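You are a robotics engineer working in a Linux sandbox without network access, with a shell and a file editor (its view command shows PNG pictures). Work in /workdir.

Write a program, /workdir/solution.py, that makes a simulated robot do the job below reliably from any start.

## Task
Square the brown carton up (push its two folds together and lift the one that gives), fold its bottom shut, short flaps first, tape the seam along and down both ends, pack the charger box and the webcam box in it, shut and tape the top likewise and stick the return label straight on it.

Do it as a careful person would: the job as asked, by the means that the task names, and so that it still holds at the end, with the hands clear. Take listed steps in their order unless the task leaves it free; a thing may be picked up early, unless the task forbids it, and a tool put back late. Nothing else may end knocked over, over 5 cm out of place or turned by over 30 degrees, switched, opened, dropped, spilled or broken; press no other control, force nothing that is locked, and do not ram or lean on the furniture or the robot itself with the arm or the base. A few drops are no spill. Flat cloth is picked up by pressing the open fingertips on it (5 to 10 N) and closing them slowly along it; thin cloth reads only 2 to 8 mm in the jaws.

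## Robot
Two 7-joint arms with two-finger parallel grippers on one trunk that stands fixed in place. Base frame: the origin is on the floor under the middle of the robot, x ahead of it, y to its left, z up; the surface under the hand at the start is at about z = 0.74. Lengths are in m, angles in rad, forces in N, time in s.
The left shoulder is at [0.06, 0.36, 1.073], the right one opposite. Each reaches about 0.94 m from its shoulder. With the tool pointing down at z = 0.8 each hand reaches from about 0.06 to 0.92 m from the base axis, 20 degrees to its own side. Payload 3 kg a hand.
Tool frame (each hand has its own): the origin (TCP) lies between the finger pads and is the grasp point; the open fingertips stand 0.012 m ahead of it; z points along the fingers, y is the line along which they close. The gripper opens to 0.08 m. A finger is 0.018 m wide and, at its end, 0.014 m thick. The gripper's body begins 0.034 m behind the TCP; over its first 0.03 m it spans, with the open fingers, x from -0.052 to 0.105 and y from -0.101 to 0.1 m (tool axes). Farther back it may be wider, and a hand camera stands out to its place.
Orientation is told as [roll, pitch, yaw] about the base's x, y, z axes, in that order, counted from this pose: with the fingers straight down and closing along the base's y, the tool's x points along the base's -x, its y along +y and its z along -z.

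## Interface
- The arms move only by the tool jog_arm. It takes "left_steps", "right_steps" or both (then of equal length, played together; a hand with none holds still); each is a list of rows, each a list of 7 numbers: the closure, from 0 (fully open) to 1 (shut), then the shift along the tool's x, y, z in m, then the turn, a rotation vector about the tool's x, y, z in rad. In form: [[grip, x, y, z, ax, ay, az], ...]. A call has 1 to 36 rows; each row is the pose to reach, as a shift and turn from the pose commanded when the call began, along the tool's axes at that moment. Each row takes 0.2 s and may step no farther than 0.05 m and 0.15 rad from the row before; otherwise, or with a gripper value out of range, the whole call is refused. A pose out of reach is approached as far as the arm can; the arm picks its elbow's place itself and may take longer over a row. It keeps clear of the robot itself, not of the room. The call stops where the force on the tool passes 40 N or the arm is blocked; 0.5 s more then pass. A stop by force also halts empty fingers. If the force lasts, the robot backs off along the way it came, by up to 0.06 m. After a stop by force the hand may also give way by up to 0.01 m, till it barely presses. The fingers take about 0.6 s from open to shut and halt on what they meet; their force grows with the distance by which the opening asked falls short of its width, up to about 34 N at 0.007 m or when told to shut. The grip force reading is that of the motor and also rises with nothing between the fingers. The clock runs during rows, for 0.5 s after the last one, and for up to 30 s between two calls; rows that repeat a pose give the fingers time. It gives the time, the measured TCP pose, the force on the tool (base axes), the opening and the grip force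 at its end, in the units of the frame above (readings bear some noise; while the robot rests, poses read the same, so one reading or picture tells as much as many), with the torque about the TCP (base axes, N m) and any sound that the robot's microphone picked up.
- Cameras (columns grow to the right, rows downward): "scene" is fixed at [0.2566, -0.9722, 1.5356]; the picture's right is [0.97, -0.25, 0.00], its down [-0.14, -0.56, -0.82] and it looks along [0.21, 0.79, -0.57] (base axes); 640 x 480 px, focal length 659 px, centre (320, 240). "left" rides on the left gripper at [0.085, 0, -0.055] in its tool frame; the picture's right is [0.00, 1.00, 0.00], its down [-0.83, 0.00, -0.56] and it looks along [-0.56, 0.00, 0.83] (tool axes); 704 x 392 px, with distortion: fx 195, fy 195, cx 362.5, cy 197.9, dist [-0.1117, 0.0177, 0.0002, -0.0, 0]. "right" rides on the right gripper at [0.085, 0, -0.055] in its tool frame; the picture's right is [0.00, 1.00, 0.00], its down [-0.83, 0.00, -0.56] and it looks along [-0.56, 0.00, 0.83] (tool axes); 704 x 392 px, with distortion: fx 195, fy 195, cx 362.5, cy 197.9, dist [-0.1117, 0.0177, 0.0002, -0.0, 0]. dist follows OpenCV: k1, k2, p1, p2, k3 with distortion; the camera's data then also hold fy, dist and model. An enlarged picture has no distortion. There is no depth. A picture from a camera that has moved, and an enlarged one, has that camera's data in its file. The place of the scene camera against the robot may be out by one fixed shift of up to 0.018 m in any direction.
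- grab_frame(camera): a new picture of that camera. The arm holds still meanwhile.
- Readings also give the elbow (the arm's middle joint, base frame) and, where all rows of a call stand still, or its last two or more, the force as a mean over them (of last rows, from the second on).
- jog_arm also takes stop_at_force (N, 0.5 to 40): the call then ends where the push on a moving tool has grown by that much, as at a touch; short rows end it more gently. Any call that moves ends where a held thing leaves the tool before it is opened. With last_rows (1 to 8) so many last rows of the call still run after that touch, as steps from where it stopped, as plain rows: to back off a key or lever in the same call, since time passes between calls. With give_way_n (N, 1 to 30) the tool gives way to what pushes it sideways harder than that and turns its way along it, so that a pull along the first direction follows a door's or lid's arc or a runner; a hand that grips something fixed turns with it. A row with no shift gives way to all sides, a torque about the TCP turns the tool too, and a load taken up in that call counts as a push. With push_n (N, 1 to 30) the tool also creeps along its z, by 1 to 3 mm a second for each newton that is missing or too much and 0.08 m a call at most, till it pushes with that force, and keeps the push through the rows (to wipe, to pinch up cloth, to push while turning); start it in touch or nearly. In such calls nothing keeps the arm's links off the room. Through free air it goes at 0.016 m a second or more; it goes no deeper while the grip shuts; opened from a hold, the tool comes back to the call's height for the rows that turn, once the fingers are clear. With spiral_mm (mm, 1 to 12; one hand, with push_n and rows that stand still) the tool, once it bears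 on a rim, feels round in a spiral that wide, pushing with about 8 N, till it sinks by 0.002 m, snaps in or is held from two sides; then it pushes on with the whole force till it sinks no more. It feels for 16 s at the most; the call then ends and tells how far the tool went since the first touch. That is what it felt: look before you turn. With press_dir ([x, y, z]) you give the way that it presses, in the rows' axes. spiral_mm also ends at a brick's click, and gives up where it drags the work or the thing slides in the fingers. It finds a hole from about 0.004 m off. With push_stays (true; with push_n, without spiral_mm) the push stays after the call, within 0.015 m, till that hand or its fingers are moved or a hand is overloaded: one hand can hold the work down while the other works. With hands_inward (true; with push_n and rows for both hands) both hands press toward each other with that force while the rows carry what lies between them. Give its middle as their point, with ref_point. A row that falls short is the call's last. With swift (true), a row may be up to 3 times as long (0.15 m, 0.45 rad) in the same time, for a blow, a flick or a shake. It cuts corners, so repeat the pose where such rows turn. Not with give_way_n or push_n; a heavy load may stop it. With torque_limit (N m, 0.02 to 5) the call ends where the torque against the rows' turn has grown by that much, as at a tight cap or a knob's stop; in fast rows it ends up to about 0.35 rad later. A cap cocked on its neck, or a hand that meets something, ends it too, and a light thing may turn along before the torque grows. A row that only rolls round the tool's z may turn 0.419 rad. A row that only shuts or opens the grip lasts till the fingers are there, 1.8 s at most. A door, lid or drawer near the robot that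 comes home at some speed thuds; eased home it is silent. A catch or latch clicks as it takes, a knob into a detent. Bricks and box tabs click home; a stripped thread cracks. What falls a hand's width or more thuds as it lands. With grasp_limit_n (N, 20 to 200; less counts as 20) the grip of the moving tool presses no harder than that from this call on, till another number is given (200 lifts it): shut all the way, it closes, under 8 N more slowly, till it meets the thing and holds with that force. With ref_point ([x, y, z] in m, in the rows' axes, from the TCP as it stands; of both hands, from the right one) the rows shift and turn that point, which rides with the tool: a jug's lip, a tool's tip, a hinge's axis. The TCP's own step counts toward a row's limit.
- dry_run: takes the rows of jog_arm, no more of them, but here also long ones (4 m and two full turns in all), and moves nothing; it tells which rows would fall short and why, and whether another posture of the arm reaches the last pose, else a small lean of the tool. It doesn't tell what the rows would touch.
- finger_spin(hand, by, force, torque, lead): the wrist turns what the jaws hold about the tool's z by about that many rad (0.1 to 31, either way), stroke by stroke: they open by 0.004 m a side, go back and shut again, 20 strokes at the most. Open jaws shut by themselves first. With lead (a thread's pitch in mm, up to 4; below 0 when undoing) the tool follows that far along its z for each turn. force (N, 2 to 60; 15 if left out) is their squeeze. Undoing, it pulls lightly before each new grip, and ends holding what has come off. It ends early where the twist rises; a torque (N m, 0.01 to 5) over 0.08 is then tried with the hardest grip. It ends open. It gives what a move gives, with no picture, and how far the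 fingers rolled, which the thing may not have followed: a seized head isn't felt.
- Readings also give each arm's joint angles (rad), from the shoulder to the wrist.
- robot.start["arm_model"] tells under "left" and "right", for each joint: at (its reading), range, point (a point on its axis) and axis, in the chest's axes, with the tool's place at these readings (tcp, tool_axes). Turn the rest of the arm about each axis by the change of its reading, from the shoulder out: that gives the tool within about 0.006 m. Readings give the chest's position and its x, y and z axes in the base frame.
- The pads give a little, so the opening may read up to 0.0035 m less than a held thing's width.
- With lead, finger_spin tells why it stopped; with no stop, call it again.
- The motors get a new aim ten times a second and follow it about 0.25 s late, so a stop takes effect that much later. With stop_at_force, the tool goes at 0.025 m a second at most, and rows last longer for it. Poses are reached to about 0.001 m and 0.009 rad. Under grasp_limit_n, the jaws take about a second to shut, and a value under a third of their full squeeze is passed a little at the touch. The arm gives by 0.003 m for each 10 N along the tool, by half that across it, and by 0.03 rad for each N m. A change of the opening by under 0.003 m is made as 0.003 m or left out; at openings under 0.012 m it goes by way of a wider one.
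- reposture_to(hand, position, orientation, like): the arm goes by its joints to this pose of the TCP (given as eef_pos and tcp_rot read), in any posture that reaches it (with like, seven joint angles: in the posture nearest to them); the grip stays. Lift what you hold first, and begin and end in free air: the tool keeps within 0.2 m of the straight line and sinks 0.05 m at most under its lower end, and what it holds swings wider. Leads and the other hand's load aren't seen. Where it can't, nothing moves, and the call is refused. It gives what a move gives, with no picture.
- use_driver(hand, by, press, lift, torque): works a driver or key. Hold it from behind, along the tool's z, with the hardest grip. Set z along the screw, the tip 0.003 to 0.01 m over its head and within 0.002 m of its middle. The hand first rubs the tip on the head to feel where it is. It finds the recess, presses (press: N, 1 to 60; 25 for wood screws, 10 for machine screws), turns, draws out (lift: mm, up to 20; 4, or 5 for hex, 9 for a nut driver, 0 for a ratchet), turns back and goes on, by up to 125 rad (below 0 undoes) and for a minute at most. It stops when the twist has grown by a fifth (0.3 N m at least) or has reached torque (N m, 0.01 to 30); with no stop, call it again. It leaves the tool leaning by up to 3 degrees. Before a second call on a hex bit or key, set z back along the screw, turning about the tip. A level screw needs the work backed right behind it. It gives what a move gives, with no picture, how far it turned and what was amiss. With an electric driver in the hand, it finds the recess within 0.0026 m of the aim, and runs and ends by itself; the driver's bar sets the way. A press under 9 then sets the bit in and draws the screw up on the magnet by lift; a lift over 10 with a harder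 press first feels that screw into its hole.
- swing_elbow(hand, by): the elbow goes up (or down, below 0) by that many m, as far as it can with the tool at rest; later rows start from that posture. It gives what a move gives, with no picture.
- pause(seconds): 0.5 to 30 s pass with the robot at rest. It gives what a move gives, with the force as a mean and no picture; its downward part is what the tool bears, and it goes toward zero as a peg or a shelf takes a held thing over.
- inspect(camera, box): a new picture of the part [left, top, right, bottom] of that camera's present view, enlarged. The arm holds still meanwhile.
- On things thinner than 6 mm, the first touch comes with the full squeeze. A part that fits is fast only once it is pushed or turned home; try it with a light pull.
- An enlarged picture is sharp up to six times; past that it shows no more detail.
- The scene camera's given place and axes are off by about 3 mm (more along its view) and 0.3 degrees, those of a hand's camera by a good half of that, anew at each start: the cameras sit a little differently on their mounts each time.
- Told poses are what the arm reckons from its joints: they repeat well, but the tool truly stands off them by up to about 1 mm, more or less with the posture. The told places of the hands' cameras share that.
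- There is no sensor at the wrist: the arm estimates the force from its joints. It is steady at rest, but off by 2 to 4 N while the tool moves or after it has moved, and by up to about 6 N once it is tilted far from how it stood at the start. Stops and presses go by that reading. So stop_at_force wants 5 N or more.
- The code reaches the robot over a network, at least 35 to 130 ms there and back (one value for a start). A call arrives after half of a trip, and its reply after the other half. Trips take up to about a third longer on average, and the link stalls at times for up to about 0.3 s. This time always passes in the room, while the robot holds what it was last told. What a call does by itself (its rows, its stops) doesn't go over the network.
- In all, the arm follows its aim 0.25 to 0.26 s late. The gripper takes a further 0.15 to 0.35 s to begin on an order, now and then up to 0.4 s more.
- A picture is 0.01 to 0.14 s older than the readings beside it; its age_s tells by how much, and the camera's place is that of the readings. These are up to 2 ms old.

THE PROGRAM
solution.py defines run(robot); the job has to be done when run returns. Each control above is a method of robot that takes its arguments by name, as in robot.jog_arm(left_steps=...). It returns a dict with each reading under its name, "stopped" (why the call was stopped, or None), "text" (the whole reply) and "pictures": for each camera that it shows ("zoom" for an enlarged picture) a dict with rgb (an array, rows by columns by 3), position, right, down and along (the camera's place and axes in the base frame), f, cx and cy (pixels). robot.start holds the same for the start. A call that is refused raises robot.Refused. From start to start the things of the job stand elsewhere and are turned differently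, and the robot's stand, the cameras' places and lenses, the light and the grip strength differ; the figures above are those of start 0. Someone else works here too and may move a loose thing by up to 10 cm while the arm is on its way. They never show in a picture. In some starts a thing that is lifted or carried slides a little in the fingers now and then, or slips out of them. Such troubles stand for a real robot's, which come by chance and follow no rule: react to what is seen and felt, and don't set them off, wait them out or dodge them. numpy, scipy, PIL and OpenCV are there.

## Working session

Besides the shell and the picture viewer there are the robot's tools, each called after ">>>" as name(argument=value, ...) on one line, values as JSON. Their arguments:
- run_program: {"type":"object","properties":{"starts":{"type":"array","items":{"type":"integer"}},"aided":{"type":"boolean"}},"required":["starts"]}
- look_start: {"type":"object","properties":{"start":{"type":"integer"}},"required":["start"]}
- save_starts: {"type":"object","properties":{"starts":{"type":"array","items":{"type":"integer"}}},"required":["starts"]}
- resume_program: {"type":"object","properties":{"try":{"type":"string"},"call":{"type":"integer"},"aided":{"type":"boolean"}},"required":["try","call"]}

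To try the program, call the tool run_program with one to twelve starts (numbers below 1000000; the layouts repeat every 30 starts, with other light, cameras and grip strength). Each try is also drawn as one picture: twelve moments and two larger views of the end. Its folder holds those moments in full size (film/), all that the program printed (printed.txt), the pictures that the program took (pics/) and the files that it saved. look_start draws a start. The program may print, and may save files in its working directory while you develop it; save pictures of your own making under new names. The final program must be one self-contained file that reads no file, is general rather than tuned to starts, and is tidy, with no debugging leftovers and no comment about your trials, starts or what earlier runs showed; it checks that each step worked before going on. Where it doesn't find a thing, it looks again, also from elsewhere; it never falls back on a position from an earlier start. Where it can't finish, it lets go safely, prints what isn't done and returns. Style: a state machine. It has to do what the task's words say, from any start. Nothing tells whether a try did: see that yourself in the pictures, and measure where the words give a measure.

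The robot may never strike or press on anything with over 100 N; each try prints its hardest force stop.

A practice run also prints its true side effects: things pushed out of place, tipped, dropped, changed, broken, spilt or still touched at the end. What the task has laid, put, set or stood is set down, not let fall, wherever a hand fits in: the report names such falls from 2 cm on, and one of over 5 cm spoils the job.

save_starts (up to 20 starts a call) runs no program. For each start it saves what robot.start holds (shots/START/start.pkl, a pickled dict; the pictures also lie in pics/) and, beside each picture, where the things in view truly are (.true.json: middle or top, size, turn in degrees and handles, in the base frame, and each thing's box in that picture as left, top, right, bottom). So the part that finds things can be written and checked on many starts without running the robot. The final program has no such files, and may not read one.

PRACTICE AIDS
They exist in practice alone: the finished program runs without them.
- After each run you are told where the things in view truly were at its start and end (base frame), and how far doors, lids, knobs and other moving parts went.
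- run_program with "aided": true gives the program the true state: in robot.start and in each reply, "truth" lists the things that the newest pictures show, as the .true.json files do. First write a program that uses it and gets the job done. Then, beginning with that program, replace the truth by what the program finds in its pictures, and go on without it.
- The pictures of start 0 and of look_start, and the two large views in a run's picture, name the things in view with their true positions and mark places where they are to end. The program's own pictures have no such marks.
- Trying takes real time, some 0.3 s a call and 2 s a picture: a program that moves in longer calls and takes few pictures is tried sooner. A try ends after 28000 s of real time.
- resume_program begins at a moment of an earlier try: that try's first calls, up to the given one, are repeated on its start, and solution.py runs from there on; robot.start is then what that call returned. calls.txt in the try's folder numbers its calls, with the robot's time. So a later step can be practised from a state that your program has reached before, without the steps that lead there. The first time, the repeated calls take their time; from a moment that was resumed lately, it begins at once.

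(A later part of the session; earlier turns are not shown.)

```bash
cd /workdir; cat src/a_geo.py src/b_arm.py src/c_plan.py src/e_rig.py
```

```text
"""Erect, pack, tape and label a carton with two arms.

The job is a state machine (class Job). Each state looks at the things it needs, plans postures that
keep the arms clear of the room and of each other, acts, and checks the outcome before it hands on.

Places on the table are frames with x pointing away from the robot, y to the left and z up from the
table top. The carton's length runs along the y of its frame.
"""
import itertools
import math
import re
from collections import Counter, namedtuple

import cv2
import numpy as np
from scipy.optimize import minimize
from scipy.spatial.transform import Rotation

X, Y, Z = np.eye(3)
DOWN = np.diag([-1.0, 1.0, -1.0])
HANDS = {'left': 1, 'right': -1}
TABLE_Z = 0.74
FINGERTIP = 0.012

# Carton, between the creases
BOARD = 0.0035
LENGTH, WIDTH, FLAP = 0.22, 0.15, 0.076
LONG_WALL, SHORT_WALL = 0.101, 0.094
END, SIDE = LENGTH / 2 + BOARD, WIDTH / 2 + BOARD


# ---------------------------------------------------------------- geometry

def vec(*values):
    return np.array(values, float)


def unit(v):
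    return v / np.linalg.norm(v)


def sind(degrees):
    return math.sin(math.radians(degrees))


def cosd(degrees):
    return math.cos(math.radians(degrees))


def rot(axis, degrees):
    return Rotation.from_rotvec(axis * math.radians(degrees)).as_matrix()


def axes(z, x):
    """Axes with the given z, and with x as near as can be to the given one."""
    z = unit(z)
    x = unit(x - (x @ z) * z)
    return np.column_stack([x, np.cross(z, x), z])


def wrap(degrees, period=360):
    return (degrees + period / 2) % period - period / 2


class Pose(namedtuple('Pose', 'p R')):
    def __matmul__(self, other):
        if isinstance(other, Pose):
            return Pose(self.p + self.R @ other.p, self.R @ other.R)
        return other @ self.R.T + self.p

    def inverse(self):
        return Pose(-self.p @ self.R, self.R.T)

    def shifted(self, by):
        return Pose(self.p + by, self.R)

    def gap_to(self, other):
        """Distance and angle (rad) to another pose."""
        return np.linalg.norm(other.p - self.p), Rotation.from_matrix(self.R.T @ other.R).magnitude()

    def toward(self, other, share):
        turn = Rotation.from_matrix(self.R.T @ other.R).as_rotvec()
        return Pose(self.p + share * (other.p - self.p), self.R @ Rotation.from_rotvec(share * turn).as_matrix())

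    @property
    def yaw(self):
        return math.degrees(math.atan2(self.R[1, 0], self.R[0, 0]))


def spot(x, y, yaw):
    """A place on the table."""
    return Pose(vec(x, y, TABLE_Z), rot(Z, yaw))


def with_tips_at(point, R):
    return Pose(point - FINGERTIP * R[:, 2], R)


def placed(frame, step):
    """A step ({hand: pose}) told in a frame, as one in the base frame."""
    return {hand: frame @ pose for hand, pose in step.items()}


def subdivide(steps, stride, turn):
    """The steps after the first, with more put between so that none is longer than stride or turn."""
    fine = []
    for old, new in zip(steps, steps[1:]):
        gaps = [old[hand].gap_to(new[hand]) for hand in new]
        count = max(1, *(math.ceil(max(far / stride, angle / turn) - 1e-6) for far, angle in gaps))
        fine += [{hand: old[hand].toward(new[hand], k / count) for hand in new} for k in range(1, count + 1)]
    return fine


class Block(namedtuple('Block', 'pose half berth')):
    """A box that the arms keep clear of; berth is the distance that is comfortable for a hand."""

    @classmethod
    def on(cls, place, low, high, berth=0.03):
        low, high = vec(*low), vec(*high)
        return cls(Pose(place @ ((low + high) / 2), place.R), (high - low) / 2, berth)

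    def clearance(self, centres, radii):
        out = np.abs((centres - self.pose.p) @ self.pose.R) - self.half
        return (np.linalg.norm(np.maximum(out, 0), axis=-1) + np.minimum(out.max(-1), 0) - radii).min(-1)


# ---------------------------------------------------------------- arms

# Balls (x, y, z, radius) that cover the hand and the last links, in the tool frame
HAND_BALLS = np.array(
    [(0, y, z, 0.03) for y in (-0.075, -0.038, 0, 0.038, 0.075) for z in (-0.064, -0.082)]
    + [(-0.036, 0, -0.07, 0.02), (-0.055, 0, -0.125, 0.028), (0.085, 0, -0.055, 0.022), (0.05, 0, -0.085, 0.014),
       (0, -0.075, -0.128, 0.03)]
    + [(0, 0, z, 0.05) for z in (-0.13, -0.17, -0.21)] + [(0, 0, -0.26, 0.058)])
UPPER_ARM, LINKS, WRIST_ON, HAND = slice(0, 6), slice(7, 16), slice(13, None), slice(16, None)


def hand_balls(width):
    fingers = [(0, side * (width / 2 + out), z, radius) for side in (-1, 1)
               for out, z, radius in ((0.006, 0.002, 0.0105), (0.012, -0.013, 0.012), (0.02, -0.028, 0.014))]
    return np.vstack([HAND_BALLS, fingers])


def twists(tool, points, directions):
    """How each joint moves and turns the tool; a turn counts as the way that it makes at 0.3 m."""
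    return np.concatenate([np.cross(directions, tool[..., None, :] - points), 0.3 * directions], -1)


class Arm:
    """Kinematics of one arm. Joint angles come in arrays of any number of postures."""

    def __init__(self, hand, start):
        model, chest = start['arm_model'][hand], vec(*start['chest position'])
        left, _, right = np.linalg.svd(np.transpose(model['tool_axes']))
        self.hand = hand
        self.at = vec(*model['at'])
        self.low, self.high = np.transpose(model['range'])
        self.points = chest + model['point']
        self.axes = np.array([unit(vec(*axis)) for axis in model['axis']])
        self.tool = Pose(chest + model['tcp'], left @ right)
        self.skew = np.array([np.cross(axis, -np.eye(3)) for axis in self.axes])
        self.plate_side = -HANDS[hand] * np.sign(self.axes[5] @ Y)

    def forward(self, q):
        """Tool position and axes, and a point and the axis of each joint."""
        shape = q.shape[:-1]
        R, shift = np.broadcast_to(np.eye(3), shape + (3, 3)), np.zeros(shape + (3,))
        points, directions = np.empty(shape + (7, 3)), np.empty(shape + (7, 3))
        for i, skew in enumerate(self.skew):
            points[..., i, :], directions[..., i, :] = R @ self.points[i] + shift, R @ self.axes[i]
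            angle = (q[..., i] - self.at[i])[..., None, None]
            R = R @ (np.eye(3) + np.sin(angle) * skew + (1 - np.cos(angle)) * (skew @ skew))
            shift = points[..., i, :] - R @ self.points[i]
        return R @ self.tool.p + shift, R @ self.tool.R, points, directions

    def pose(self, q):
        return Pose(*self.forward(q)[:2])

    def solve(self, q, pose, rounds):
        """Moves postures to a pose by the least joint motion, as the arm itself does. Also gives what is left."""
        for _ in range(rounds):
            p, R, points, directions = self.forward(q)
            turn = pose.R @ R.swapaxes(1, 2)
            turn = np.stack([turn[:, i, j] - turn[:, j, i] for i, j in ((2, 1), (0, 2), (1, 0))], 1) / 2
            error = np.hstack([pose.p - p, 0.3 * turn])
            jacobian = twists(p, points, directions)
            weights = np.linalg.solve(jacobian.swapaxes(1, 2) @ jacobian + 1e-5 * np.eye(6), error[..., None])
            change = (jacobian @ weights)[..., 0]
            change /= np.maximum(1, np.abs(change).max(1, keepdims=True) / 0.5)
            q = np.clip(q + change, self.low, self.high)
        return q, np.linalg.norm(error, axis=1) + np.linalg.norm(R - pose.R, axis=(1, 2)) / 50

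    def postures(self, pose, count=80):
        """A spread of postures that reach a pose, the elbow above the table and on the arm's own side."""
        seeds = np.random.default_rng(0).uniform([-1.5, -1, -1.3, 1, -2, 0.3, self.low[6]],
                                                 [1.5, 1, 1.3, 2.7, 2, 2.5, self.high[6]], (count, 7))
        q, miss = self.solve(seeds, pose, 25)
        elbow = self.forward(q)[2][:, 3]
        q = q[(miss < 1e-3) & (self.slack(q) > 0.03) & (elbow[:, 2] > 0.95) & (elbow[:, 1] * HANDS[self.hand] > 0)]
        distinct = []
        for posture in q:
            if all(np.abs(posture - other).max() > 0.15 for other in distinct):
                distinct.append(posture)
        return np.array(distinct).reshape(-1, 7)

    def follow(self, q, poses):
        """Joint paths (posture, pose, joint) through the poses, for those of the postures that get through."""
        paths = q[:, None][:, :0]
        for pose in poses:
            if len(q):
                new, miss = self.solve(q, pose, 3)
                through = (miss < 2e-3) & (np.abs(new - q).max(1) < 0.6)
                q = new[through]
                paths = np.concatenate([paths[through], q[:, None]], 1)
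        return paths

    def slack(self, q):
        """Distance (rad) from the nearest joint limit."""
        return np.minimum(q - self.low, self.high - q).min(-1)

    def agility(self, q):
        """How far a radian of joint motion takes the tool in the direction that is hardest for the arm."""
        p, _, points, directions = self.forward(q)
        jacobian = twists(p, points, directions)
        return np.sqrt(np.abs(np.linalg.eigvalsh(jacobian.swapaxes(-1, -2) @ jacobian)[..., 0]))

    def balls(self, q, tool_balls):
        """Centres and radii of balls that cover the arm; those of the hand come last."""
        p, R, points, directions = self.forward(q)
        shoulder, elbow, wrist = (points[..., i, :] for i in (0, 3, 4))
        upper, hinge, fore, plate = (directions[..., i, :] for i in (2, 3, 4, 5))
        upper = upper * np.sign((upper * (elbow - shoulder)).sum(-1, keepdims=True))
        fore = fore * np.sign((fore * (wrist - elbow)).sum(-1, keepdims=True))
        plate = plate * self.plate_side
        links = ([(shoulder - d * Z, 0.075) for d in (0.1, 0.2)]
                 + [(shoulder + d * directions[..., 1, :], 0.068) for d in (-0.06, 0.06)]
                 + [(shoulder + d * upper, 0.063) for d in (0.1, 0.17, 0.25)]
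                 + [(elbow + d * hinge, 0.064) for d in (-0.055, 0.055)]
                 + [(wrist - d * fore, 0.06) for d in (0.36, 0.29, 0.22)]
                 + [(wrist - 0.15 * fore + 0.04 * plate, 0.05), (wrist - 0.08 * fore + 0.075 * plate, 0.045),
                    (wrist + 0.075 * plate, 0.058), (wrist - 0.005 * plate, 0.06)])
        hand = p[..., None, :] + tool_balls[:, :3] @ R.swapaxes(-1, -2)
        centres = np.concatenate([np.stack([centre for centre, _ in links], -2), hand], -2)
        return centres, np.concatenate([[radius for _, radius in links], tool_balls[:, 3]])


def ball_gap(one, other):
    """Least distance between two sets of balls, for each moment."""
    (a, radii_a), (b, radii_b) = one, other
    squares = (a * a).sum(-1)[..., :, None] + (b * b).sum(-1)[..., None, :] - 2 * a @ b.swapaxes(-1, -2)
    return (np.sqrt(np.maximum(squares, 0)) - radii_a[:, None] - radii_b).min((-1, -2))


# ---------------------------------------------------------------- planning

Plan = namedtuple('Plan', 'merit postures why')
Scene = namedtuple('Scene', 'avoided touched')


class Planner:
    """Rates paths by how far they keep the arms from joint limits, obstacles and each other.

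    A merit of 0 means touching; it nears 1 as all margins grow. A scene names the blocks that are avoided
    altogether, and those that the hands may touch and only the links have to stay clear of.
    """

    def __init__(self, start):
        self.arms = {hand: Arm(hand, start) for hand in HANDS}
        self.tool_balls = dict.fromkeys(HANDS, hand_balls(0.08))
        self.random = np.random.default_rng(0)
        self.parked = {hand: arm.solve(vec(0, -0.6, 0, 2.4, 0, 1.2, 0)[None],
                                       Pose(vec(0.4, 0.47 * HANDS[hand], 1.17), DOWN), 20)[0][0]
                       for hand, arm in self.arms.items()}

    def balls(self, hand, q):
        return self.arms[hand].balls(q, self.tool_balls[hand])

    @staticmethod
    def margins(balls, scene):
        """Clearances by name, in units of what counts as comfortable."""
        def part(which):
            return balls[0][..., which, :], balls[1][which]
        margins = {'own arm': ball_gap(part(UPPER_ARM), part(WRIST_ON)) / 0.04}
        for name, block in scene.avoided.items():
            margins[name] = np.minimum(block.clearance(*part(LINKS)) / 0.04, block.clearance(*part(HAND)) / block.berth)
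        for name, block in scene.touched.items():
            margins[name] = block.clearance(*part(LINKS)) / 0.04
        return margins

    def choices(self, hand, poses, scene, posture):
        """The better ways for one arm to follow the poses, as (merit, cost, start posture, balls, tightest margin)."""
        arm = self.arms[hand]
        paths = arm.follow(arm.postures(poses[0]), poses)
        if not len(paths):
            return []
        centres, radii = self.balls(hand, paths)
        margins = {**self.margins((centres, radii), scene), 'joint limit': arm.slack(paths) / 0.25,
                   'singularity': (arm.agility(paths) - 0.01) / 0.04}
        margins = {name: margin.min(1) for name, margin in margins.items()}
        merits = np.tanh(np.min(list(margins.values()), 0))
        costs = 0.03 * np.abs(paths[..., [2, 4]]).mean((1, 2)) + 0.01 * np.abs(paths[:, 0] - posture).max(1)
        return [(merits[i], costs[i], paths[i, 0], (centres[i], radii),
                 f'{hand} {min(margins, key=lambda name: margins[name][i])}') for i in np.argsort(costs - merits)[:10]]

    def hand_merit(self, hand, poses, scene):
        """How clear the hand itself keeps of the blocks, whatever the posture, and of which it is least clear."""
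        balls = self.tool_balls[hand]
        centres = np.array([pose @ balls[:, :3] for pose in poses])
        return min([(1.0, hand)] + [(math.tanh(block.clearance(centres, balls[:, 3]).min() / block.berth), f'{hand} {name}')
                                    for name, block in scene.avoided.items()])

    def rate(self, steps, scene, postures, least=0.0):
        """The best start postures for the steps. An arm that takes no part stays in the given posture.

        No postures are sought where the merit cannot reach `least`.
        """
        fine = steps[:1] + subdivide(steps, 0.04, 0.17)
        merit, why = min(self.hand_merit(hand, [step[hand] for step in fine], scene) for hand in steps[0])
        if merit < least:
            return Plan(min(merit, -0.01), None, why)
        choices = {}
        for hand in HANDS:
            if hand in steps[0]:
                choices[hand] = self.choices(hand, [step[hand] for step in fine], scene, postures[hand])
            else:
                choices[hand] = [(1.0, 0.0, postures[hand], self.balls(hand, postures[hand]), '')]
            if not choices[hand]:
                return Plan(-1.0, None, f'{hand} reach')
            merit, why = max((choice[0], choice[4]) for choice in choices[hand])
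            if merit < least:
                return Plan(min(merit, -0.01), None, why)
        best = Plan(-2.0, None, '')
        for left, right in itertools.product(*choices.values()):
            if min(left[0], right[0]) > best.merit:
                apart = math.tanh(ball_gap(left[3], right[3]).min() / 0.03)
                merit, why = min((left[0], left[4]), (right[0], right[4]), (apart, 'other arm'))
                merit = min(merit, 0.8 * merit + 0.1 * (left[0] + right[0])) - abs(merit) * (left[1] + right[1])
                best = max(best, Plan(merit, {'left': left[2], 'right': right[2]}, why), key=lambda plan: plan.merit)
        return best

    def leg(self, hand, goal, scene, postures):
        """A way by the joints for one arm: its merit and the postures to pass."""
        arm, start = self.arms[hand], postures[hand]
        other = next(self.balls(name, postures[name]) for name in HANDS if name != hand)
        shares = np.linspace(0, 1, 24)[:, None]
        vias = ((start + goal) / 2)[None]
        for spread in (0.3, 0.6, None):
            paths = np.concatenate([start + (vias[:, None] - start) * shares,
                                    vias[:, None] + (goal - vias[:, None]) * shares], 1)
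            balls = self.balls(hand, paths)
            ease = np.tanh(np.min([*self.margins(balls, scene).values(), ball_gap(balls, other) / 0.04], 0))
            lengths = np.linalg.norm(np.diff(paths, axis=1), axis=2).sum(1)
            best = np.argmax(ease.min(1) + 0.3 * ease.mean(1) - 0.03 * lengths)
            ends = min(ease[best, 0], ease[best, -1], 0.8)
            if spread is None or ease[best].min() > ends - 0.05:
                merit = ease[best].min() if ends < 0 else min(1.0, (ease[best].min() + 0.05) / (ends + 0.05))
                return merit, [vias[best], goal]
            middles = np.repeat([vias[best], (start + goal) / 2, self.parked[hand]], 25, 0)
            drawn = np.clip(middles + self.random.normal(0, spread, middles.shape), arm.low + 0.1, arm.high - 0.1)
            vias = np.vstack([vias[best], drawn])

    def route(self, goals, scene, postures):
        """Legs (hand, postures to pass) that bring both arms to their goals, one arm at a time, and their merit."""
        moving = [(hand, goal) for hand, goal in goals.items() if np.abs(goal - postures[hand]).max() > 0.01]
        orders = [moving, moving[::-1]][:len(moving)]
        orders += [[(hand, self.parked[hand]), *(move for move in moving if move[0] != hand), (hand, goals[hand])]
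                   for hand in HANDS]
        orders += [[*self.parked.items(), *goals.items()]]
        best = (-2.0, [])
        for order in orders if moving else [[]]:
            merit, legs, now = 1.0, [], dict(postures)
            for hand, goal in order:
                if merit > best[0]:
                    ease, passing = self.leg(hand, goal, scene, now)
                    merit, now[hand] = min(merit, ease), goal
                    legs.append((hand, passing))
            best = max(best, (merit, legs), key=lambda way: way[0])
            if best[0] > 0.8:
                break
        return best

# ---------------------------------------------------------------- the robot

class Trouble(Exception):
    """A step did not work out."""


class Rig:
    """The robot with its newest readings and the poses it was last told; moves are given in the base frame."""

    def __init__(self, robot):
        self.robot = robot
        self.readings = dict(robot.start)
        self.aim = {hand: self.pose(hand) for hand in HANDS}
        self.closure = dict.fromkeys(HANDS, 0.0)
        self.sounds = []

    def call(self, control, **arguments):
        reply = getattr(self.robot, control)(**arguments)
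        self.readings.update(reply)
        self.sounds += re.findall(r'\w+', str(reply.get('heard') or ''))
        return reply

    def pose(self, hand):
        turn = Rotation.from_euler('xyz', self.readings[hand + '_tcp_rot']).as_matrix()
        return Pose(vec(*self.readings[hand + '_eef_pos']), turn @ DOWN)

    def force(self, hand):
        return vec(*self.readings[hand + '_wrist_force'])

    def width(self, hand):
        return self.readings[hand + '_width']

    @property
    def postures(self):
        return {hand: vec(*self.readings[hand + '_joint angles']) for hand in HANDS}

    def move(self, steps, stride=0.03, turn=0.12, closure=None, **options):
        """Takes the hands through the steps ({hand: pose}, one or a list). Gives why it was stopped, if it was."""
        steps = [steps] if isinstance(steps, dict) else list(steps)
        if closure is not None:
            self.closure.update(dict.fromkeys(steps[0], closure))
        fine = subdivide([self.aim, *steps], stride, turn)
        while fine:
            count = next((i for i, step in enumerate(fine[:36])
                          if any(self.aim[hand].gap_to(pose)[1] > 1.3 for hand, pose in step.items())), 36)
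            batch, fine = fine[:count], fine[count:]
            rows = {hand + '_steps': [self.row(hand, step[hand]) for step in batch] for hand in batch[0]}
            stopped = self.call('jog_arm', **rows, **options)['stopped']
            self.aim.update(batch[-1])
            if not stopped and any(pose.gap_to(self.pose(hand))[0] > 0.02 for hand, pose in batch[-1].items()):
                stopped = 'a hand fell short of its aim'
            if stopped:
                self.aim = {hand: self.pose(hand) for hand in HANDS}
                return stopped
        return None

    def row(self, hand, pose):
        change = self.aim[hand].inverse() @ pose
        return [self.closure[hand], *change.p.tolist(), *Rotation.from_matrix(change.R).as_rotvec().tolist()]

    def go(self, steps, **options):
        """A move that is not meant to be stopped."""
        stopped = self.move(steps, **options)
        if stopped:
            raise Trouble(f'a move was stopped: {stopped}')

    def grip(self, closure, *hands):
        self.go([{hand: self.aim[hand] for hand in hands}] * 3, closure=closure)

    def wait(self, seconds):
        self.call('pause', seconds=seconds)

    def repose(self, hand, pose, like):
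        """Goes by the joints to a pose, in the posture nearest to the given one. Tells whether the robot took it on."""
        try:
            stopped = self.call('reposture_to', hand=hand, position=pose.p.tolist(), like=like.tolist(),
                                orientation=Rotation.from_matrix(pose.R @ DOWN).as_euler('xyz').tolist())['stopped']
        except self.robot.Refused:
            return False
        self.aim[hand] = pose
        if stopped:
            self.aim = {hand: self.pose(hand) for hand in HANDS}
            raise Trouble(f'a change of posture was stopped: {stopped}')
        return True

    def picture(self, camera, box=None):
        if box is None:
            return self.call('grab_frame', camera=camera)['pictures'][camera]
        return self.call('inspect', camera=camera, box=box)['pictures']['zoom']
```

```bash
cd /workdir; cat src/f_see.py src/g_eyes.py
```

```text
# ---------------------------------------------------------------- seeing

class View:
    """A picture of a hand's camera. Colours are told against the grey of the table top."""

    def __init__(self, picture, arms):
        self.camera = Pose(vec(*picture['position']),
                           np.column_stack([picture['right'], picture['down'], picture['along']]))
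        self.focus, self.centre = vec(picture['f'], picture['fy']), vec(picture['cx'], picture['cy'])
        self.bend = picture['dist'][:2]
        self.rgb = cv2.GaussianBlur(picture['rgb'].astype(np.float32), (0, 0), 0.7) + 2
        self.size = self.rgb.shape[1::-1]
        rows, columns = np.indices(self.rgb.shape[:2])
        bent = (np.dstack([columns, rows]) - self.centre) / self.focus
        straight = bent
        for _ in range(12):
            straight = 0.3 * straight + 0.7 * bent / self.bending(straight)
        rays = np.dstack([straight, np.ones(rows.shape)]) @ self.camera.R.T
        self.rays = (rays / np.linalg.norm(rays, axis=2, keepdims=True)).astype(np.float32)
        self.open = ~self.hidden_by(*arms)
        self.on_table = self.rays[..., 2] < -0.6
        self.maps = {}

    def bending(self, points):
        square = (points * points).sum(-1, keepdims=True)
        return 1 + square * (self.bend[0] + square * self.bend[1])

    def project(self, points):
        local = self.camera.inverse() @ points
        straight = local[..., :2] / np.maximum(local[..., 2:], 0.01)
        straight = straight / np.maximum(1, np.linalg.norm(straight, axis=-1, keepdims=True) / 3.5)
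        return self.centre + self.focus * straight * self.bending(straight)

    def hidden_by(self, centres, radii):
        offsets = centres - self.camera.p
        distances = np.linalg.norm(offsets, axis=1)
        apart = distances > radii + 0.02
        toward = (offsets / distances[:, None])[apart].astype(np.float32)
        covered = (self.rays[::4, ::4] @ toward.T > np.sqrt(1 - (radii / distances)[apart] ** 2)).any(2)
        return cv2.resize(cv2.dilate(covered.astype(np.uint8), np.ones((3, 3))), self.size) > 0

    def silhouette(self, faces):
        mask = np.zeros(self.open.shape, np.uint8)
        for outline in np.round(self.project(faces) * 16).astype(np.int32):
            cv2.fillPoly(mask, [outline], 1, cv2.LINE_8, 4)
        return mask

    def table_colour(self, usual):
        """The log colour that the table top has, or would have, at each pixel."""
        logs = np.log(self.rgb)
        tint = logs[..., [0, 2]] - logs[..., 1:2]
        grey = area = self.on_table & self.open & (self.rgb[..., 1] > 50)
        middle = usual[[0, 2]] - usual[1]
        for reach in (0.16, 0.1, 0.07, 0.05, 0.05):
            grey = area & (np.linalg.norm(tint - middle, axis=2) < reach)
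            if grey.sum() < 3000:
                return np.broadcast_to(usual, logs.shape), usual
            middle = np.median(tint[grey], 0)
        level = np.median(logs[grey, 1])
        field = np.full(grey.shape, level, np.float32)
        for above in (0.2, 0.12, 0.1):
            off = logs[..., 1] - field
            weight = (grey & (off < above) & (off > -0.3)).astype(np.float32)
            field = (smooth(weight * logs[..., 1]) + 0.01 * level) / (smooth(weight) + 0.01)
        cast = vec(middle[0], 0, middle[1])
        return field[..., None] + cast, level + cast

    def classify(self, usual):
        """Makes a map for each kind of surface, from -1 (surely not) through 0 (unknown) to 1; gives the table's colour."""
        reference, usual = self.table_colour(usual)
        red, green, blue = (np.log(self.rgb) - reference).astype(np.float32).transpose(2, 0, 1)
        redness, blueness = red - green, blue - green
        tint = np.hypot(redness, blueness)
        warmth, blush = 1.45 * redness - 2.15 * blueness, redness + 0.68 * blueness
        lit = (self.rgb[..., 1] - 14) / 8
        white = np.minimum((green - 0.14) / 0.1, (0.16 - tint) / 0.04)
        dark = np.minimum((-0.4 - green) / 0.25, (-0.08 - warmth) / 0.15)
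        grey = np.minimum((0.1 - tint) / 0.05, (green + 0.7) / 0.2)
        cream = np.minimum.reduce([(redness - blueness - 0.035) / 0.03, (green + 0.3) / 0.2, (0.2 - tint) / 0.05])
        kinds = {'card': np.minimum.reduce([(warmth - 0.5) / 0.4, (0.3 - blush) / 0.1, lit]),
                 'tape': np.minimum((warmth - 1.6) / 0.3, lit),
                 'roll': np.minimum.reduce([(warmth - 0.6) / 0.5, (0.4 - blush) / 0.2, lit]),
                 'red': np.minimum((blush - 0.4) / 0.35, lit),
                 'teal': np.maximum(np.minimum((-redness - 0.18) / 0.15, lit), np.minimum((green - 0.1) / 0.1, 0)),
                 'white': white, 'feeder': np.maximum(dark, white), 'paper': np.maximum(cream, white),
                 'table': np.maximum(grey, -0.15)}
        for kind, values in kinds.items():
            values = np.clip(values, -1, 1)
            if kind in ('card', 'roll', 'paper', 'feeder', 'white'):
                values = np.where(self.on_table, values, np.clip(values, -0.1 if kind == 'paper' else -1, 0.1))
            self.maps[kind] = values * self.open
        return usual

    def evidence(self, kind, faces):
        mask = self.silhouette(faces)
        return cv2.mean(self.maps[kind], mask)[0] * cv2.countNonZero(mask)

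    def sample(self, kind, points):
        """A map's values at points in space; 0 outside the picture."""
        pixels = self.project(points).astype(np.float32)
        return cv2.remap(self.maps[kind], pixels[..., 0], pixels[..., 1], cv2.INTER_LINEAR)


def smooth(image):
    small = cv2.resize(image, None, fx=0.125, fy=0.125, interpolation=cv2.INTER_AREA)
    return cv2.resize(cv2.GaussianBlur(small, (0, 0), 5), image.shape[::-1])


def quad(*corners):
    corners = np.array(corners, float)
    shares = np.linspace(0, 1, 6, endpoint=False)[:, None, None]
    return (corners + shares * (np.roll(corners, -1, 0) - corners)).swapaxes(0, 1).reshape(1, -1, 3)


def plate(x0, x1, y0, y1, z):
    return quad((x0, y0, z), (x1, y0, z), (x1, y1, z), (x0, y1, z))


def disc(x, y, z, radius):
    return np.array([[(x + radius * cosd(angle), y + radius * sind(angle), z) for angle in range(0, 360, 15)]])


def prism(face, height):
    """A level plate with the sides that reach from it down by a height."""
    rim = face[0, ::6]
    sides = [quad(a, b, b - height * Z, a - height * Z) for a, b in zip(rim, np.roll(rim, -1, 0))]
    return np.vstack([face, *sides])


class Shape(namedtuple('Shape', 'parts turns extras size', defaults=[(), None])):
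    """What a thing looks like: parts(*extras) gives (kind of surface, faces) pairs in the thing's frame.

    It is sought in the given turns against the table. Extras are further measures, each as (usual value, spread).
    The carton's shapes have a size: half its extent in x and in y, and its height.
    """

    @property
    def usual_parts(self):
        return self.parts(*(usual for usual, _ in self.extras))


Sight = namedtuple('Sight', 'place extras match')


def fit(views, shape, start, steps, rounds):
    """Climbs from (x, y, yaw, *extras) to where the shape covers the most of its colours."""
    usual, spread = np.reshape(shape.extras, (-1, 2)).T

    def cost(values):
        return -evidence(views, shape, values) + 30 * (((values[3:] - usual) / spread) ** 2).sum()
    values = vec(*start)
    for shrink in (1, 0.4, 0.15)[:rounds]:
        simplex = values + np.vstack([np.zeros(len(values)), np.diag(shrink * vec(*steps, *spread))])
        result = minimize(cost, values, method='Nelder-Mead',
                          options={'initial_simplex': simplex, 'maxfev': 18 * len(values), 'xatol': 0, 'fatol': 0})
        values = result.x
    return -result.fun, values


def evidence(views, shape, values):
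    place = spot(*values[:3])
    return sum(view.evidence(kind, place @ faces) for kind, faces in shape.parts(*values[3:]) for view in views)


def match(views, shape, place, extras):
    """Near 1 where the shape is filled with its colours and they end at its outline; 0 if it is out of sight."""
    inside, around = [], []
    for view in views:
        for kind, faces in shape.parts(*extras):
            mask = view.silhouette(place @ faces)
            rim = cv2.dilate(mask, np.ones((13, 13))) > cv2.dilate(mask, np.ones((3, 3)))
            inside.append(view.maps[kind][(mask > 0) & view.open & view.on_table])
            around.append(view.maps[kind][rim & view.open & view.on_table])
    inside, around = np.concatenate(inside), np.concatenate(around)
    if np.count_nonzero(inside) < max(100, len(inside) / 4) or len(around) < 50:
        return 0.0
    return (inside > 0).sum() / np.count_nonzero(inside) - (around > 0).mean()


def likely_places(views, shape, area, count=5):
    """Rough places (x, y, yaw) where the shape's plan covers the most of its colours, as seen from above."""
    cell = max(0.005, max(np.ptp(faces[..., :2]) for _, faces in shape.usual_parts) / 50)
    x, y = (np.arange(-half, half, cell) for half in area.half[:2])
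    ground = area.pose @ np.dstack([*np.meshgrid(x, y), np.zeros((len(y), len(x)))]) * (1, 1, 0) + TABLE_Z * Z
    layers = [(faces, sum(view.sample(kind, ground + np.median(faces[..., 2]) * Z) for view in views))
              for kind, faces in shape.usual_parts]
    found = []
    for turn in shape.turns:
        total = 0
        for faces, seen in layers:
            plan = np.zeros((81, 81), np.float32)
            for outline in np.round((faces @ rot(Z, turn).T)[..., :2] / cell + 40).astype(np.int32):
                cv2.fillPoly(plan, [outline], 1)
            total = total + cv2.filter2D(seen, -1, plan, borderType=cv2.BORDER_CONSTANT)
        for peak in np.argwhere((total == cv2.dilate(total, np.ones((15, 15)))) & (total > max(0, total.max() / 2))):
            found.append((total[tuple(peak)], *ground[tuple(peak)][:2], area.pose.yaw + turn))
    chosen = []
    for _, *place in sorted(found, reverse=True):
        if all(math.dist(place[:2], other[:2]) > 0.04 or abs(wrap(place[2] - other[2])) > 25 for other in chosen):
            chosen.append(place)
    return chosen[:count]


def locate(views, shape, area, expected=None):
    """Where a thing lies: near the expected place, or else anywhere in the area."""
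    usual = [value for value, _ in shape.extras]

    def sight(starts):
        rough = [fit(views, shape, start, (0.012, 0.012, 7), 1) for start in starts]
        _, values = fit(views, shape, max(rough, key=lambda result: result[0])[1], (0.004, 0.004, 2), 3)
        place = spot(*values[:3])
        return Sight(place, values[3:], match(views, shape, place, values[3:]))
    best = Sight(None, None, 0.0)
    if expected is not None:
        best = sight([(*expected.p[:2], expected.yaw, *usual)])
        if best.match > 0.7 and best.place.gap_to(expected)[0] < 0.02:
            return best
    starts = [(*place, *usual) for place in likely_places(views, shape, area)]
    return max([best, sight(starts)], key=lambda found: found.match) if starts else best


# ---------------------------------------------------------------- what the things look like

def rigid(*parts):
    return lambda: parts


def lying_carton(angle):
    """The squared carton on its long wall, open toward the robot."""
    reach = LONG_WALL / 2 + FLAP
    upper = vec(0, -WIDTH * cosd(angle), WIDTH * sind(angle) + BOARD)
    corners = [vec(0, -END, 0), vec(0, END, 0), vec(0, END, BOARD) + upper, vec(0, -END, BOARD) + upper]
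    return [('card', np.vstack([quad(a - reach * X, a + reach * X, b + reach * X, b - reach * X)
                                for a, b in zip(corners, corners[1:] + corners[:1])]))]


def standing_carton(top, closed, near, far, left, right):
    """The carton with its long flaps' creases at that height and its upper flaps folded in by these angles."""
    faces = [plate(-SIDE, SIDE, -END, END, 0)] if closed else []
    for out, along, angle, crease in ((-SIDE * X, END * Y, near, top), (SIDE * X, END * Y, far, top),
                                      (END * Y, SIDE * X, left, top - BOARD), (-END * Y, SIDE * X, right, top - BOARD)):
        hinge, span = out + crease * Z, along - 1.5 * BOARD * unit(along)
        edge = hinge + FLAP * (cosd(angle) * Z - sind(angle) * unit(out))
        faces += [quad(out - along, out + along, hinge + along, hinge - along),
                  quad(hinge - span, hinge + span, edge + span, edge - span)]
    return [('card', np.vstack(faces))]


def lying(angle):
    return Shape(lying_carton, range(-60, 61, 15), ((angle, 15),),
                 (TUBE / 2, END + 0.01 + WIDTH * cosd(angle), WIDTH * sind(angle) + 0.01))


def standing(upright, long, short):
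    """The carton upright or bottom up, its upper flaps folded in by about these (angle, spread)."""
    crease = UPRIGHT if upright else BOTTOM_UP
    size = SIDE + FLAP * max(0, -sind(long[0])), END, crease + BOARD + FLAP * max(cosd(long[0]), cosd(short[0]))
    return Shape(lambda *angles: standing_carton(crease, upright, *angles), range(-60, 61, 15), (long, long, short, short), size)


UNFOLDED, SPREAD, SPRUNG, LEVEL, TAPED = (0, 6), (-52, 15), (53, 12), (88, 5), (90, 1)


def parcel(kind, length, width, height):
    top = plate(-length / 2, length / 2, -width / 2, width / 2, height)
    return Shape(rigid((kind, top if kind == 'white' else prism(top, height))), range(0, 180, 15))


TABLE_TOP = plate(-0.275, 0.275, -0.4, 0.4, 0)
TABLE = Shape(rigid(('table', TABLE_TOP)), range(-70, 71, 10))
LEAFLET_TOP = vec(0.116, 0, 0.28)
LEAFLET = Shape(rigid(('paper', quad(-0.21 * Y, 0.21 * Y, 0.21 * Y + LEAFLET_TOP, -0.21 * Y + LEAFLET_TOP))), (-15, 0, 15))
FLAT_CARTON = Shape(rigid(('card', plate(-0.1265, 0.1265, -0.185, 0.185, 0.006))), range(-60, 61, 10), size=FLAT)
GUN = Shape(rigid(('roll', np.vstack([disc(*ROLL, z, 0.055) for z in (0.005, 0.03, 0.052)])),
                  *[('red', prism(plate(-0.058, 0.069, -0.01, 0.01, 0.045), 0.03)),
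                    ('red', disc(*ROLL, 0.052, 0.037))] * 2), range(0, 360, 10))
LABEL = Shape(rigid(('feeder', prism(plate(-0.022, 0.081, -0.056, 0.056, 0.07), 0.07)),
                    *[('white', plate(-0.057, 0.057, -0.038, 0.038, LABEL_HEIGHT))] * 2), range(-60, 61, 15))


# ---------------------------------------------------------------- what is known of the table

LOOKOUTS = [both(lambda side: Pose(vec(x, y + 0.23 * side, z), DOWN))
            for x, y, z in ((0.415, -0.15, 1.2), (0.47, -0.08, 1.17), (0.38, -0.22, 1.24))]


def straight(x, y, yaw=0.0):
    return Pose(vec(x, y, 0), rot(Z, yaw))


class World:
    """Where the things are, and what they look like at present."""

    def __init__(self):
        self.shapes = {'table': TABLE, 'leaflet': LEAFLET, 'carton': FLAT_CARTON, 'tape gun': GUN, 'label': LABEL,
                       **{name: parcel(box.kind, *box.size) for name, box in PARCELS.items()}}
        self.places = {}
        self.extras = {}
        self.greys = dict.fromkeys(HANDS, np.log(vec(146, 146, 142)))
        self.views = {}

    @property
    def area(self):
        return Block.on(self.places['table'], (-0.3, -0.43, 0), (0.3, 0.43, 0))

    def outline(self, name):
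        parts = self.shapes[name].parts(*self.extras[name]) if name in self.extras else self.shapes[name].usual_parts
        return self.places[name] @ np.vstack([faces for _, faces in parts])

    def classify(self, ignored=()):
        """Tells the colours of the newest views. Those of the ignored things do not count as anything else's."""
        for hand, view in self.views.items():
            if 'table' in self.places:
                view.on_table = view.silhouette(self.places['table'] @ TABLE_TOP) > 0
            for name in ignored:
                if name in self.places:
                    view.on_table &= cv2.dilate(view.silhouette(self.outline(name)), np.ones((5, 5))) == 0
            self.greys[hand] = view.classify(self.greys[hand])

    def sight(self, name, shape, expected):
        """The best fit of a thing's shape in the newest views. A poorer match will do where it was expected."""
        if name == 'table':
            self.classify()
            return locate(self.views.values(), shape, Block.on(spot(0, 0, 0), (0.1, -0.9, 0), (1.2, 0.7, 0)))
        self.classify(LOOKALIKES[name])
        if name == 'leaflet':
            expected = self.places['table'] @ straight(0.11, 0)
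        sight = locate(self.views.values(), shape, self.area, expected)
        if expected and sight.place and sight.place.gap_to(expected)[0] < 0.012:
            return sight._replace(match=sight.match + 0.15)
        return sight

    def spy(self, name, *forms):
        """Looks for a thing, which may have any of the forms (expected place, shape). Tells whether it was found."""
        best, shape = Sight(None, None, 0.0), None
        for expected, form in forms or [(self.places.get(name), self.shapes[name])]:
            sight = self.sight(name, form, expected)
            if sight.match > best.match:
                best, shape = sight, form
            if best.match > 0.9:
                break
        if best.match < LEAST_MATCH.get(name, 0.55) + 0.15 * (len(forms) > 1):
            return False
        self.places[name], self.shapes[name], self.extras[name] = best.place, shape, best.extras
        return True

    def expect_carton(self, place, shape):
        self.places['carton'], self.shapes['carton'] = place, shape
        self.extras.pop('carton', None)

    def blocks(self, carton=None):
        """The things as obstacles, by name; the carton may be thought of as having another (place, size)."""
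        if 'table' not in self.places:
            return {('table', 0): Block.on(spot(0, 0, 0), (0.2, -1, -0.1), (1.2, 1, 0.1))}
        place, size = carton or (self.places.get('carton'), self.shapes['carton'].size)
        places, half = {**self.places, 'carton': place}, vec(*size)
        extents = {'table': [((-0.275, -0.4, -0.1), (0.275, 0.4, 0), 0)],
                   'carton': [(half * (-1, -1, 0), half, 0)],
                   'tape gun': [((-0.06, -0.012, 0), (0.07, 0.012, 0.047), 0), ((0.18, -0.05, 0), (0.248, 0.01, 0.056), 0)],
                   'label': [((-0.03, -0.06, 0), (0.085, 0.06, 0.076), 0), ((-0.057, -0.038, 0.07), (0, 0.038, 0.076), 0)],
                   **{name: [(vec(*box.size) * (-0.5, -0.5, 0), vec(*box.size) * (0.5, 0.5, 1), 0)]
                      for name, box in PARCELS.items()}}
        blocks = {(name, index): Block.on(places[name], low, high, 0.01)
                  for name, parts in extents.items() if places.get(name) for index, (low, high, _) in enumerate(parts)}
        if 'tape gun' in places:
            for turn in (0, 60, 120):
                blocks['tape gun', turn + 2] = Block.on(places['tape gun'] @ straight(*ROLL, turn),
                                                        (-0.053, -0.022, 0), (0.053, 0.022, 0.058), 0.01)
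        if 'leaflet' in places:
            board = Pose(LEAFLET_TOP / 2, axes(LEAFLET_TOP, X))
            blocks['leaflet', 0] = Block(places['leaflet'] @ board, vec(0.003, 0.21, 0.152), 0.03)
        blocks['wall', 0] = Block.on(places['table'], (0.28, -2, -1), (1, 2, 2))
        return blocks

    def room(self, place, half):
        """How far the carton, of that half size, would be at a place from the other things and the table's edges."""
        rim = place @ np.vstack([plate(-half[0], half[0], -half[1], half[1], 0.02)[0],
                                 plate(-half[0], half[0], -half[1], half[1], 0.002)[0]])
        others = [block.clearance(rim, 0) for (name, _), block in self.blocks().items() if name not in ('table', 'carton')]
        inset = (vec(0.275, 0.4) - np.abs(self.places['table'].inverse() @ rim)[:, :2]).min()
        return min(others), inset


LOOKALIKES = {'leaflet': (), 'carton': ('leaflet',), 'tape gun': ('leaflet', 'carton'), 'label': ('leaflet',),
              'charger box': ('leaflet', 'label'), 'webcam box': ('leaflet',)}
LEAST_MATCH = {'table': 0.3, 'leaflet': 0.4, 'tape gun': 0.5}
```

```bash
cd /workdir; cat dev/lg.sh dev/tg.sh; ls runs | tail -12; sed -n '/== tape/,$p' runs/051_start31/log.txt | tail -42 | cut -c1-190
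```

```text
#!/bin/bash
# lg.sh [run dir] : state log without moves
d=${1:-$(ls -d /workdir/runs/* | tail -1)}; grep -v '^@\|\] \(jog\|rep\|pau\)\|^  route 1.00\|^    \|^  File' $d/log.txt | sed 's/Turnover(heights=[^)]*), //; s/, forward.*, to / /' | cut -c1-${W:-170}
#!/bin/bash
d=${1:-$(ls -d /workdir/runs/* | tail -1)}; grep '^@' $d/log.txt | sed 's/  */ /g; s/@ //; s/\[ /[/g; s/ \]/]/' | awk '{printf "%s; ", $0} END{print ""}'
048_start23
048_start7
049_start7
050_start7
051_start31
051_start32
051_start33
051_start34
051_start35
051_start38
051_start39
051_start47
  plan 0 0.60 left joint limit
  route 1.00 ['left', 'right']
  REFUSED left [-0.09  -0.022  1.095] [ 0.564 -0.872  0.995  2.353  0.887  1.622  1.942]
  [435] jog L FL[0.4, -0.5, -0.8] FR[-2.4, 0.7, -6.4] w 0.056 0.0218  
[435] TROUBLE <run_path>.Trouble: a move was stopped: a hand fell short of its aim
  [436] jog LR FL[0.2, -0.5, -0.8] FR[-2.7, -0.5, -6.5] w 0.056 0.0218  
[436] == take_gun t=760.2
[436] == tape t=760.2
  plan 0 0.60 left joint limit
  route 1.00 ['left', 'right']
  REFUSED left [-0.045  0.158  0.93 ] [ 0.494 -0.861  1.278  2.741  0.851  1.812  1.977]
  [437] jog L FL[0.3, -0.3, -0.3] FR[-2.7, -0.5, -6.3] w 0.056 0.0218  
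[437] TROUBLE <run_path>.Trouble: a move was stopped: a hand fell short of its aim
  [438] jog LR FL[0.4, -0.3, -0.4] FR[-3.2, -0.5, -7.1] w 0.056 0.0218  
[438] == take_gun t=762.4
[438] == tape t=762.4
  plan 0 0.60 left joint limit
  route 1.00 ['left', 'right']
  REFUSED left [0.023 0.012 1.105] [ 0.485 -1.064  0.913  2.455  0.653  1.602  1.862]
  [439] jog L FL[-0.9, -0.5, 0.0] FR[-2.6, -0.5, -6.6] w 0.056 0.0218  
[439] TROUBLE <run_path>.Trouble: a move was stopped: a hand fell short of its aim
  [440] jog LR FL[-1.0, -0.6, -0.2] FR[-3.0, -0.4, -6.9] w 0.056 0.0218  
[440] == put_gun_back t=765.5
  plan 0 0.72 right ('leaflet', 0)
  route 1.00 ['left', 'right']
  [441] rep left FL[0.3, -0.9, 0.7] FR[-2.7, -0.3, -6.5] w 0.056 0.0218  
  [442] rep left FL[1.6, 0.3, 0.0] FR[-3.9, -0.1, -7.2] w 0.056 0.0218  
  [443] rep left FL[2.2, -0.1, -0.2] FR[-3.2, -1.4, -7.3] w 0.056 0.0218  
  [444] rep left FL[0.5, 0.1, 2.0] FR[-3.3, -0.9, -7.1] w 0.056 0.0218  
  [445] rep right FL[1.1, -0.2, 1.5] FR[-2.9, 1.5, -7.1] w 0.056 0.0218  
  [446] rep right FL[0.4, -0.3, 0.7] FR[-0.8, 3.1, -6.6] w 0.056 0.0218  
  [447] rep right FL[0.5, 0.7, 1.2] FR[-1.3, 1.0, -5.9] w 0.056 0.0218  
  [448] rep right FL[0.8, 0.8, 1.3] FR[-1.3, 0.7, -4.7] w 0.056 0.0218  
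  [449] rep right FL[0.3, 0.8, 1.1] FR[0.0, 0.6, -5.2] w 0.056 0.0218  
  [450] jog R FL[0.3, 0.7, 1.0] FR[-0.2, 0.7, -4.9] w 0.056 0.0218  
  [451] jog R FL[-0.1, 0.7, 0.9] FR[-1.1, -1.6, -5.2] w 0.056 0.0218  
  [452] jog R FL[0.9, 0.9, 0.5] FR[-1.7, 0.0, 0.0] w 0.056 0.0218  
  [453] jog R FL[0.7, 0.9, 0.4] FR[-2.4, 0.7, -1.3] w 0.056 0.0559  
  [454] jog R FL[0.8, -0.3, 0.4] FR[-1.0, -1.0, -1.7] w 0.056 0.0559  
  route 1.00 ['right']
  [455] rep right FL[0.4, -1.1, 0.4] FR[-1.5, 0.8, -0.6] w 0.056 0.0559  
  [456] rep right FL[0.7, -0.8, 0.0] FR[-2.6, 0.4, -1.3] w 0.056 0.0559  
```

```bash
cd /workdir; grep -n -B14 -m1 'REFUSED' runs/051_start31/log.txt | cut -c1-170; grep -c REFUSED runs/051_start*/log.txt; grep REFUSED runs/051_start*/log.txt | cut -c1-150; grep -n -i -m3 'refus' runs/051_start31/calls.txt | cut -c1-400
```

```text
531-  grip force 34.5
532-  [419] INHAND grip
533-  [420] jog R FL[1.7, -1.1, 0.6] FR[-2.0, 0.2, -5.9] w 0.0 0.0218  
534-  [421] jog R FL[1.3, -0.3, 0.8] FR[0.0, 1.1, -5.4] w 0.0 0.0218  
535-[421] == tape t=731.2
536-  plan 0 0.60 left joint limit
537-  route 0.97 ['right', 'left']
538-  [422] rep right FL[1.7, 0.3, 0.3] FR[-1.5, 2.0, -7.3] w 0.0 0.0218  
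539-  [423] rep right FL[1.7, 0.0, 0.5] FR[-1.9, 1.9, -7.1] w 0.0 0.0218  
540-  [424] rep right FL[1.5, -0.2, 1.3] FR[-0.5, 1.6, -5.2] w 0.0 0.0218  
541-  [425] rep right FL[1.8, 0.8, 0.7] FR[-4.5, -0.7, -7.0] w 0.0 0.0218  
542-  [426] rep right FL[1.8, 0.2, 0.4] FR[-3.1, -0.1, -7.7] w 0.0 0.0218  
543-  [427] rep left FL[1.2, 0.7, 0.4] FR[-2.9, 0.5, -7.2] w 0.0 0.0218  
544-  [428] rep left FL[0.8, -1.1, 0.4] FR[-2.9, 0.1, -6.7] w 0.0 0.0218  
545:  REFUSED left [0.015 0.1   1.033] [ 0.362 -1.408  1.273  2.452  0.489  1.965  0.527]
runs/051_start31/log.txt:5
runs/051_start32/log.txt:3
runs/051_start33/log.txt:0
runs/051_start34/log.txt:2
runs/051_start35/log.txt:3
runs/051_start38/log.txt:0
runs/051_start39/log.txt:0
runs/051_start47/log.txt:0
runs/051_start31/log.txt:  REFUSED left [0.015 0.1   1.033] [ 0.362 -1.408  1.273  2.452  0.489  1.965  0.527]
runs/051_start31/log.txt:  REFUSED left [ 0.014 -0.094  1.109] [ 0.205 -1.07   1.079  2.284  0.962  1.521  1.825]
runs/051_start31/log.txt:  REFUSED left [-0.09  -0.022  1.095] [ 0.564 -0.872  0.995  2.353  0.887  1.622  1.942]
runs/051_start31/log.txt:  REFUSED left [-0.045  0.158  0.93 ] [ 0.494 -0.861  1.278  2.741  0.851  1.812  1.977]
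runs/051_start31/log.txt:  REFUSED left [0.023 0.012 1.105] [ 0.485 -1.064  0.913  2.455  0.653  1.602  1.862]
runs/051_start32/log.txt:  REFUSED left [0.355 0.085 0.987] [-0.604 -1.402  1.373  2.457  0.88   1.404  1.39 ]
runs/051_start32/log.txt:  REFUSED left [ 0.212 -0.142  0.916] [-0.49  -1.125  1.615  2.197  1.216  1.285  1.952]
runs/051_start32/log.txt:  REFUSED left [ 0.208 -0.146  0.917] [-0.485 -1.303  1.552  2.185  1.34   1.433  1.908]
runs/051_start34/log.txt:  REFUSED left [ 0.21  -0.102  0.991] [-0.407 -1.32   1.347  2.272  1.236  1.575  1.778]
runs/051_start34/log.txt:  REFUSED left [ 0.21  -0.102  0.991] [-0.407 -1.32   1.347  2.272  1.236  1.575  1.778]
runs/051_start35/log.txt:  REFUSED left [ 0.222 -0.157  0.917] [-0.558 -0.981  1.694  2.154  1.111  1.169  1.824]
runs/051_start35/log.txt:  REFUSED left [ 0.222 -0.157  0.917] [-0.56  -0.958  1.703  2.157  1.092  1.149  1.834]
runs/051_start35/log.txt:  REFUSED left [ 0.222 -0.157  0.917] [-0.558 -0.981  1.694  2.154  1.111  1.169  1.824]
```

View /workdir/start0/pics/000_scene.png

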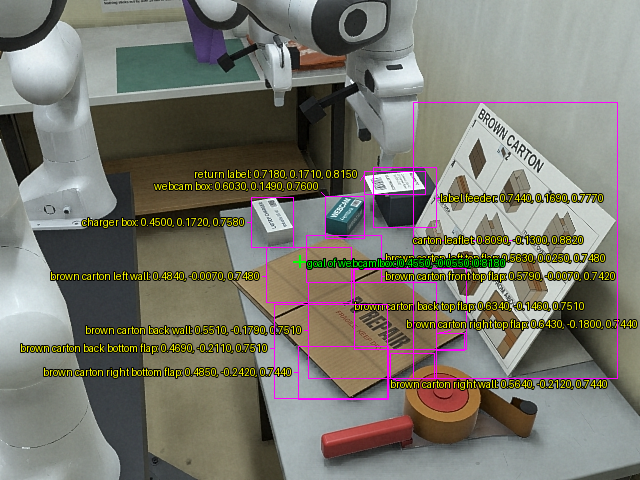

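```bash
cd /workdir; sed -n 545,562p runs/051_start31/log.txt | cut -c1-170; sed -n 428,434p runs/051_start31/calls.txt | cut -c1-300; ls runs/051_start31 | grep -v 'spy_\|look_\|st_'; grep -rh -i -m2 'refused' runs/*/printed.txt | sort | uniq -c | sort -rn | head -5 | cut -c1-400
```

```text
  REFUSED left [0.015 0.1   1.033] [ 0.362 -1.408  1.273  2.452  0.489  1.965  0.527]
  [429] jog L FL[1.7, -0.1, 3.4] FR[-2.3, -0.1, -7.3] w 0.0 0.0218  
  [430] rep left FL[0.6, -0.6, 0.4] FR[-3.1, -0.2, -7.3] w 0.0 0.0218  
  [431] rep left FL[0.8, 0.4, -0.3] FR[-3.0, 1.2, -6.1] w 0.0 0.0218  
  REFUSED left [ 0.014 -0.094  1.109] [ 0.205 -1.07   1.079  2.284  0.962  1.521  1.825]
  [432] jog L FL[0.7, 2.4, -0.4] FR[-3.2, 0.7, -5.1] w 0.0 0.0218  
[432] TROUBLE <run_path>.Trouble: a move was stopped: a hand fell short of its aim
  [433] jog L FL[1.2, 2.4, -0.7] FR[-3.3, 0.5, -5.0] w 0.056 0.0218  
  [434] jog LR FL[0.5, -1.1, -1.2] FR[-2.2, 0.9, -6.6] w 0.056 0.0218  
[434] == take_gun t=757.9
[434] == tape t=757.9
  plan 0 0.60 left joint limit
  route 1.00 ['left', 'right']
  REFUSED left [-0.09  -0.022  1.095] [ 0.564 -0.872  0.995  2.353  0.887  1.622  1.942]
  [435] jog L FL[0.4, -0.5, -0.8] FR[-2.4, 0.7, -6.4] w 0.056 0.0218  
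[435] TROUBLE <run_path>.Trouble: a move was stopped: a hand fell short of its aim
  [436] jog LR FL[0.2, -0.5, -0.8] FR[-2.7, -0.5, -6.5] w 0.056 0.0218  
[436] == take_gun t=760.2
428 744.4 s reposture_to
429 749.1 s jog_arm
430 751.0 s reposture_to
431 752.8 s reposture_to
432 754.3 s jog_arm
433 756.1 s jog_arm
434 757.9 s jog_arm
calls.txt
film
film.png
log.txt
pics
printed.txt
solution.py
      1 338 fold_long EXC Trouble('a change of posture was refused: it found no way there; nothing moved')
      1 337 fold_long EXC Trouble('a change of posture was refused: it found no way there; nothing moved')
```

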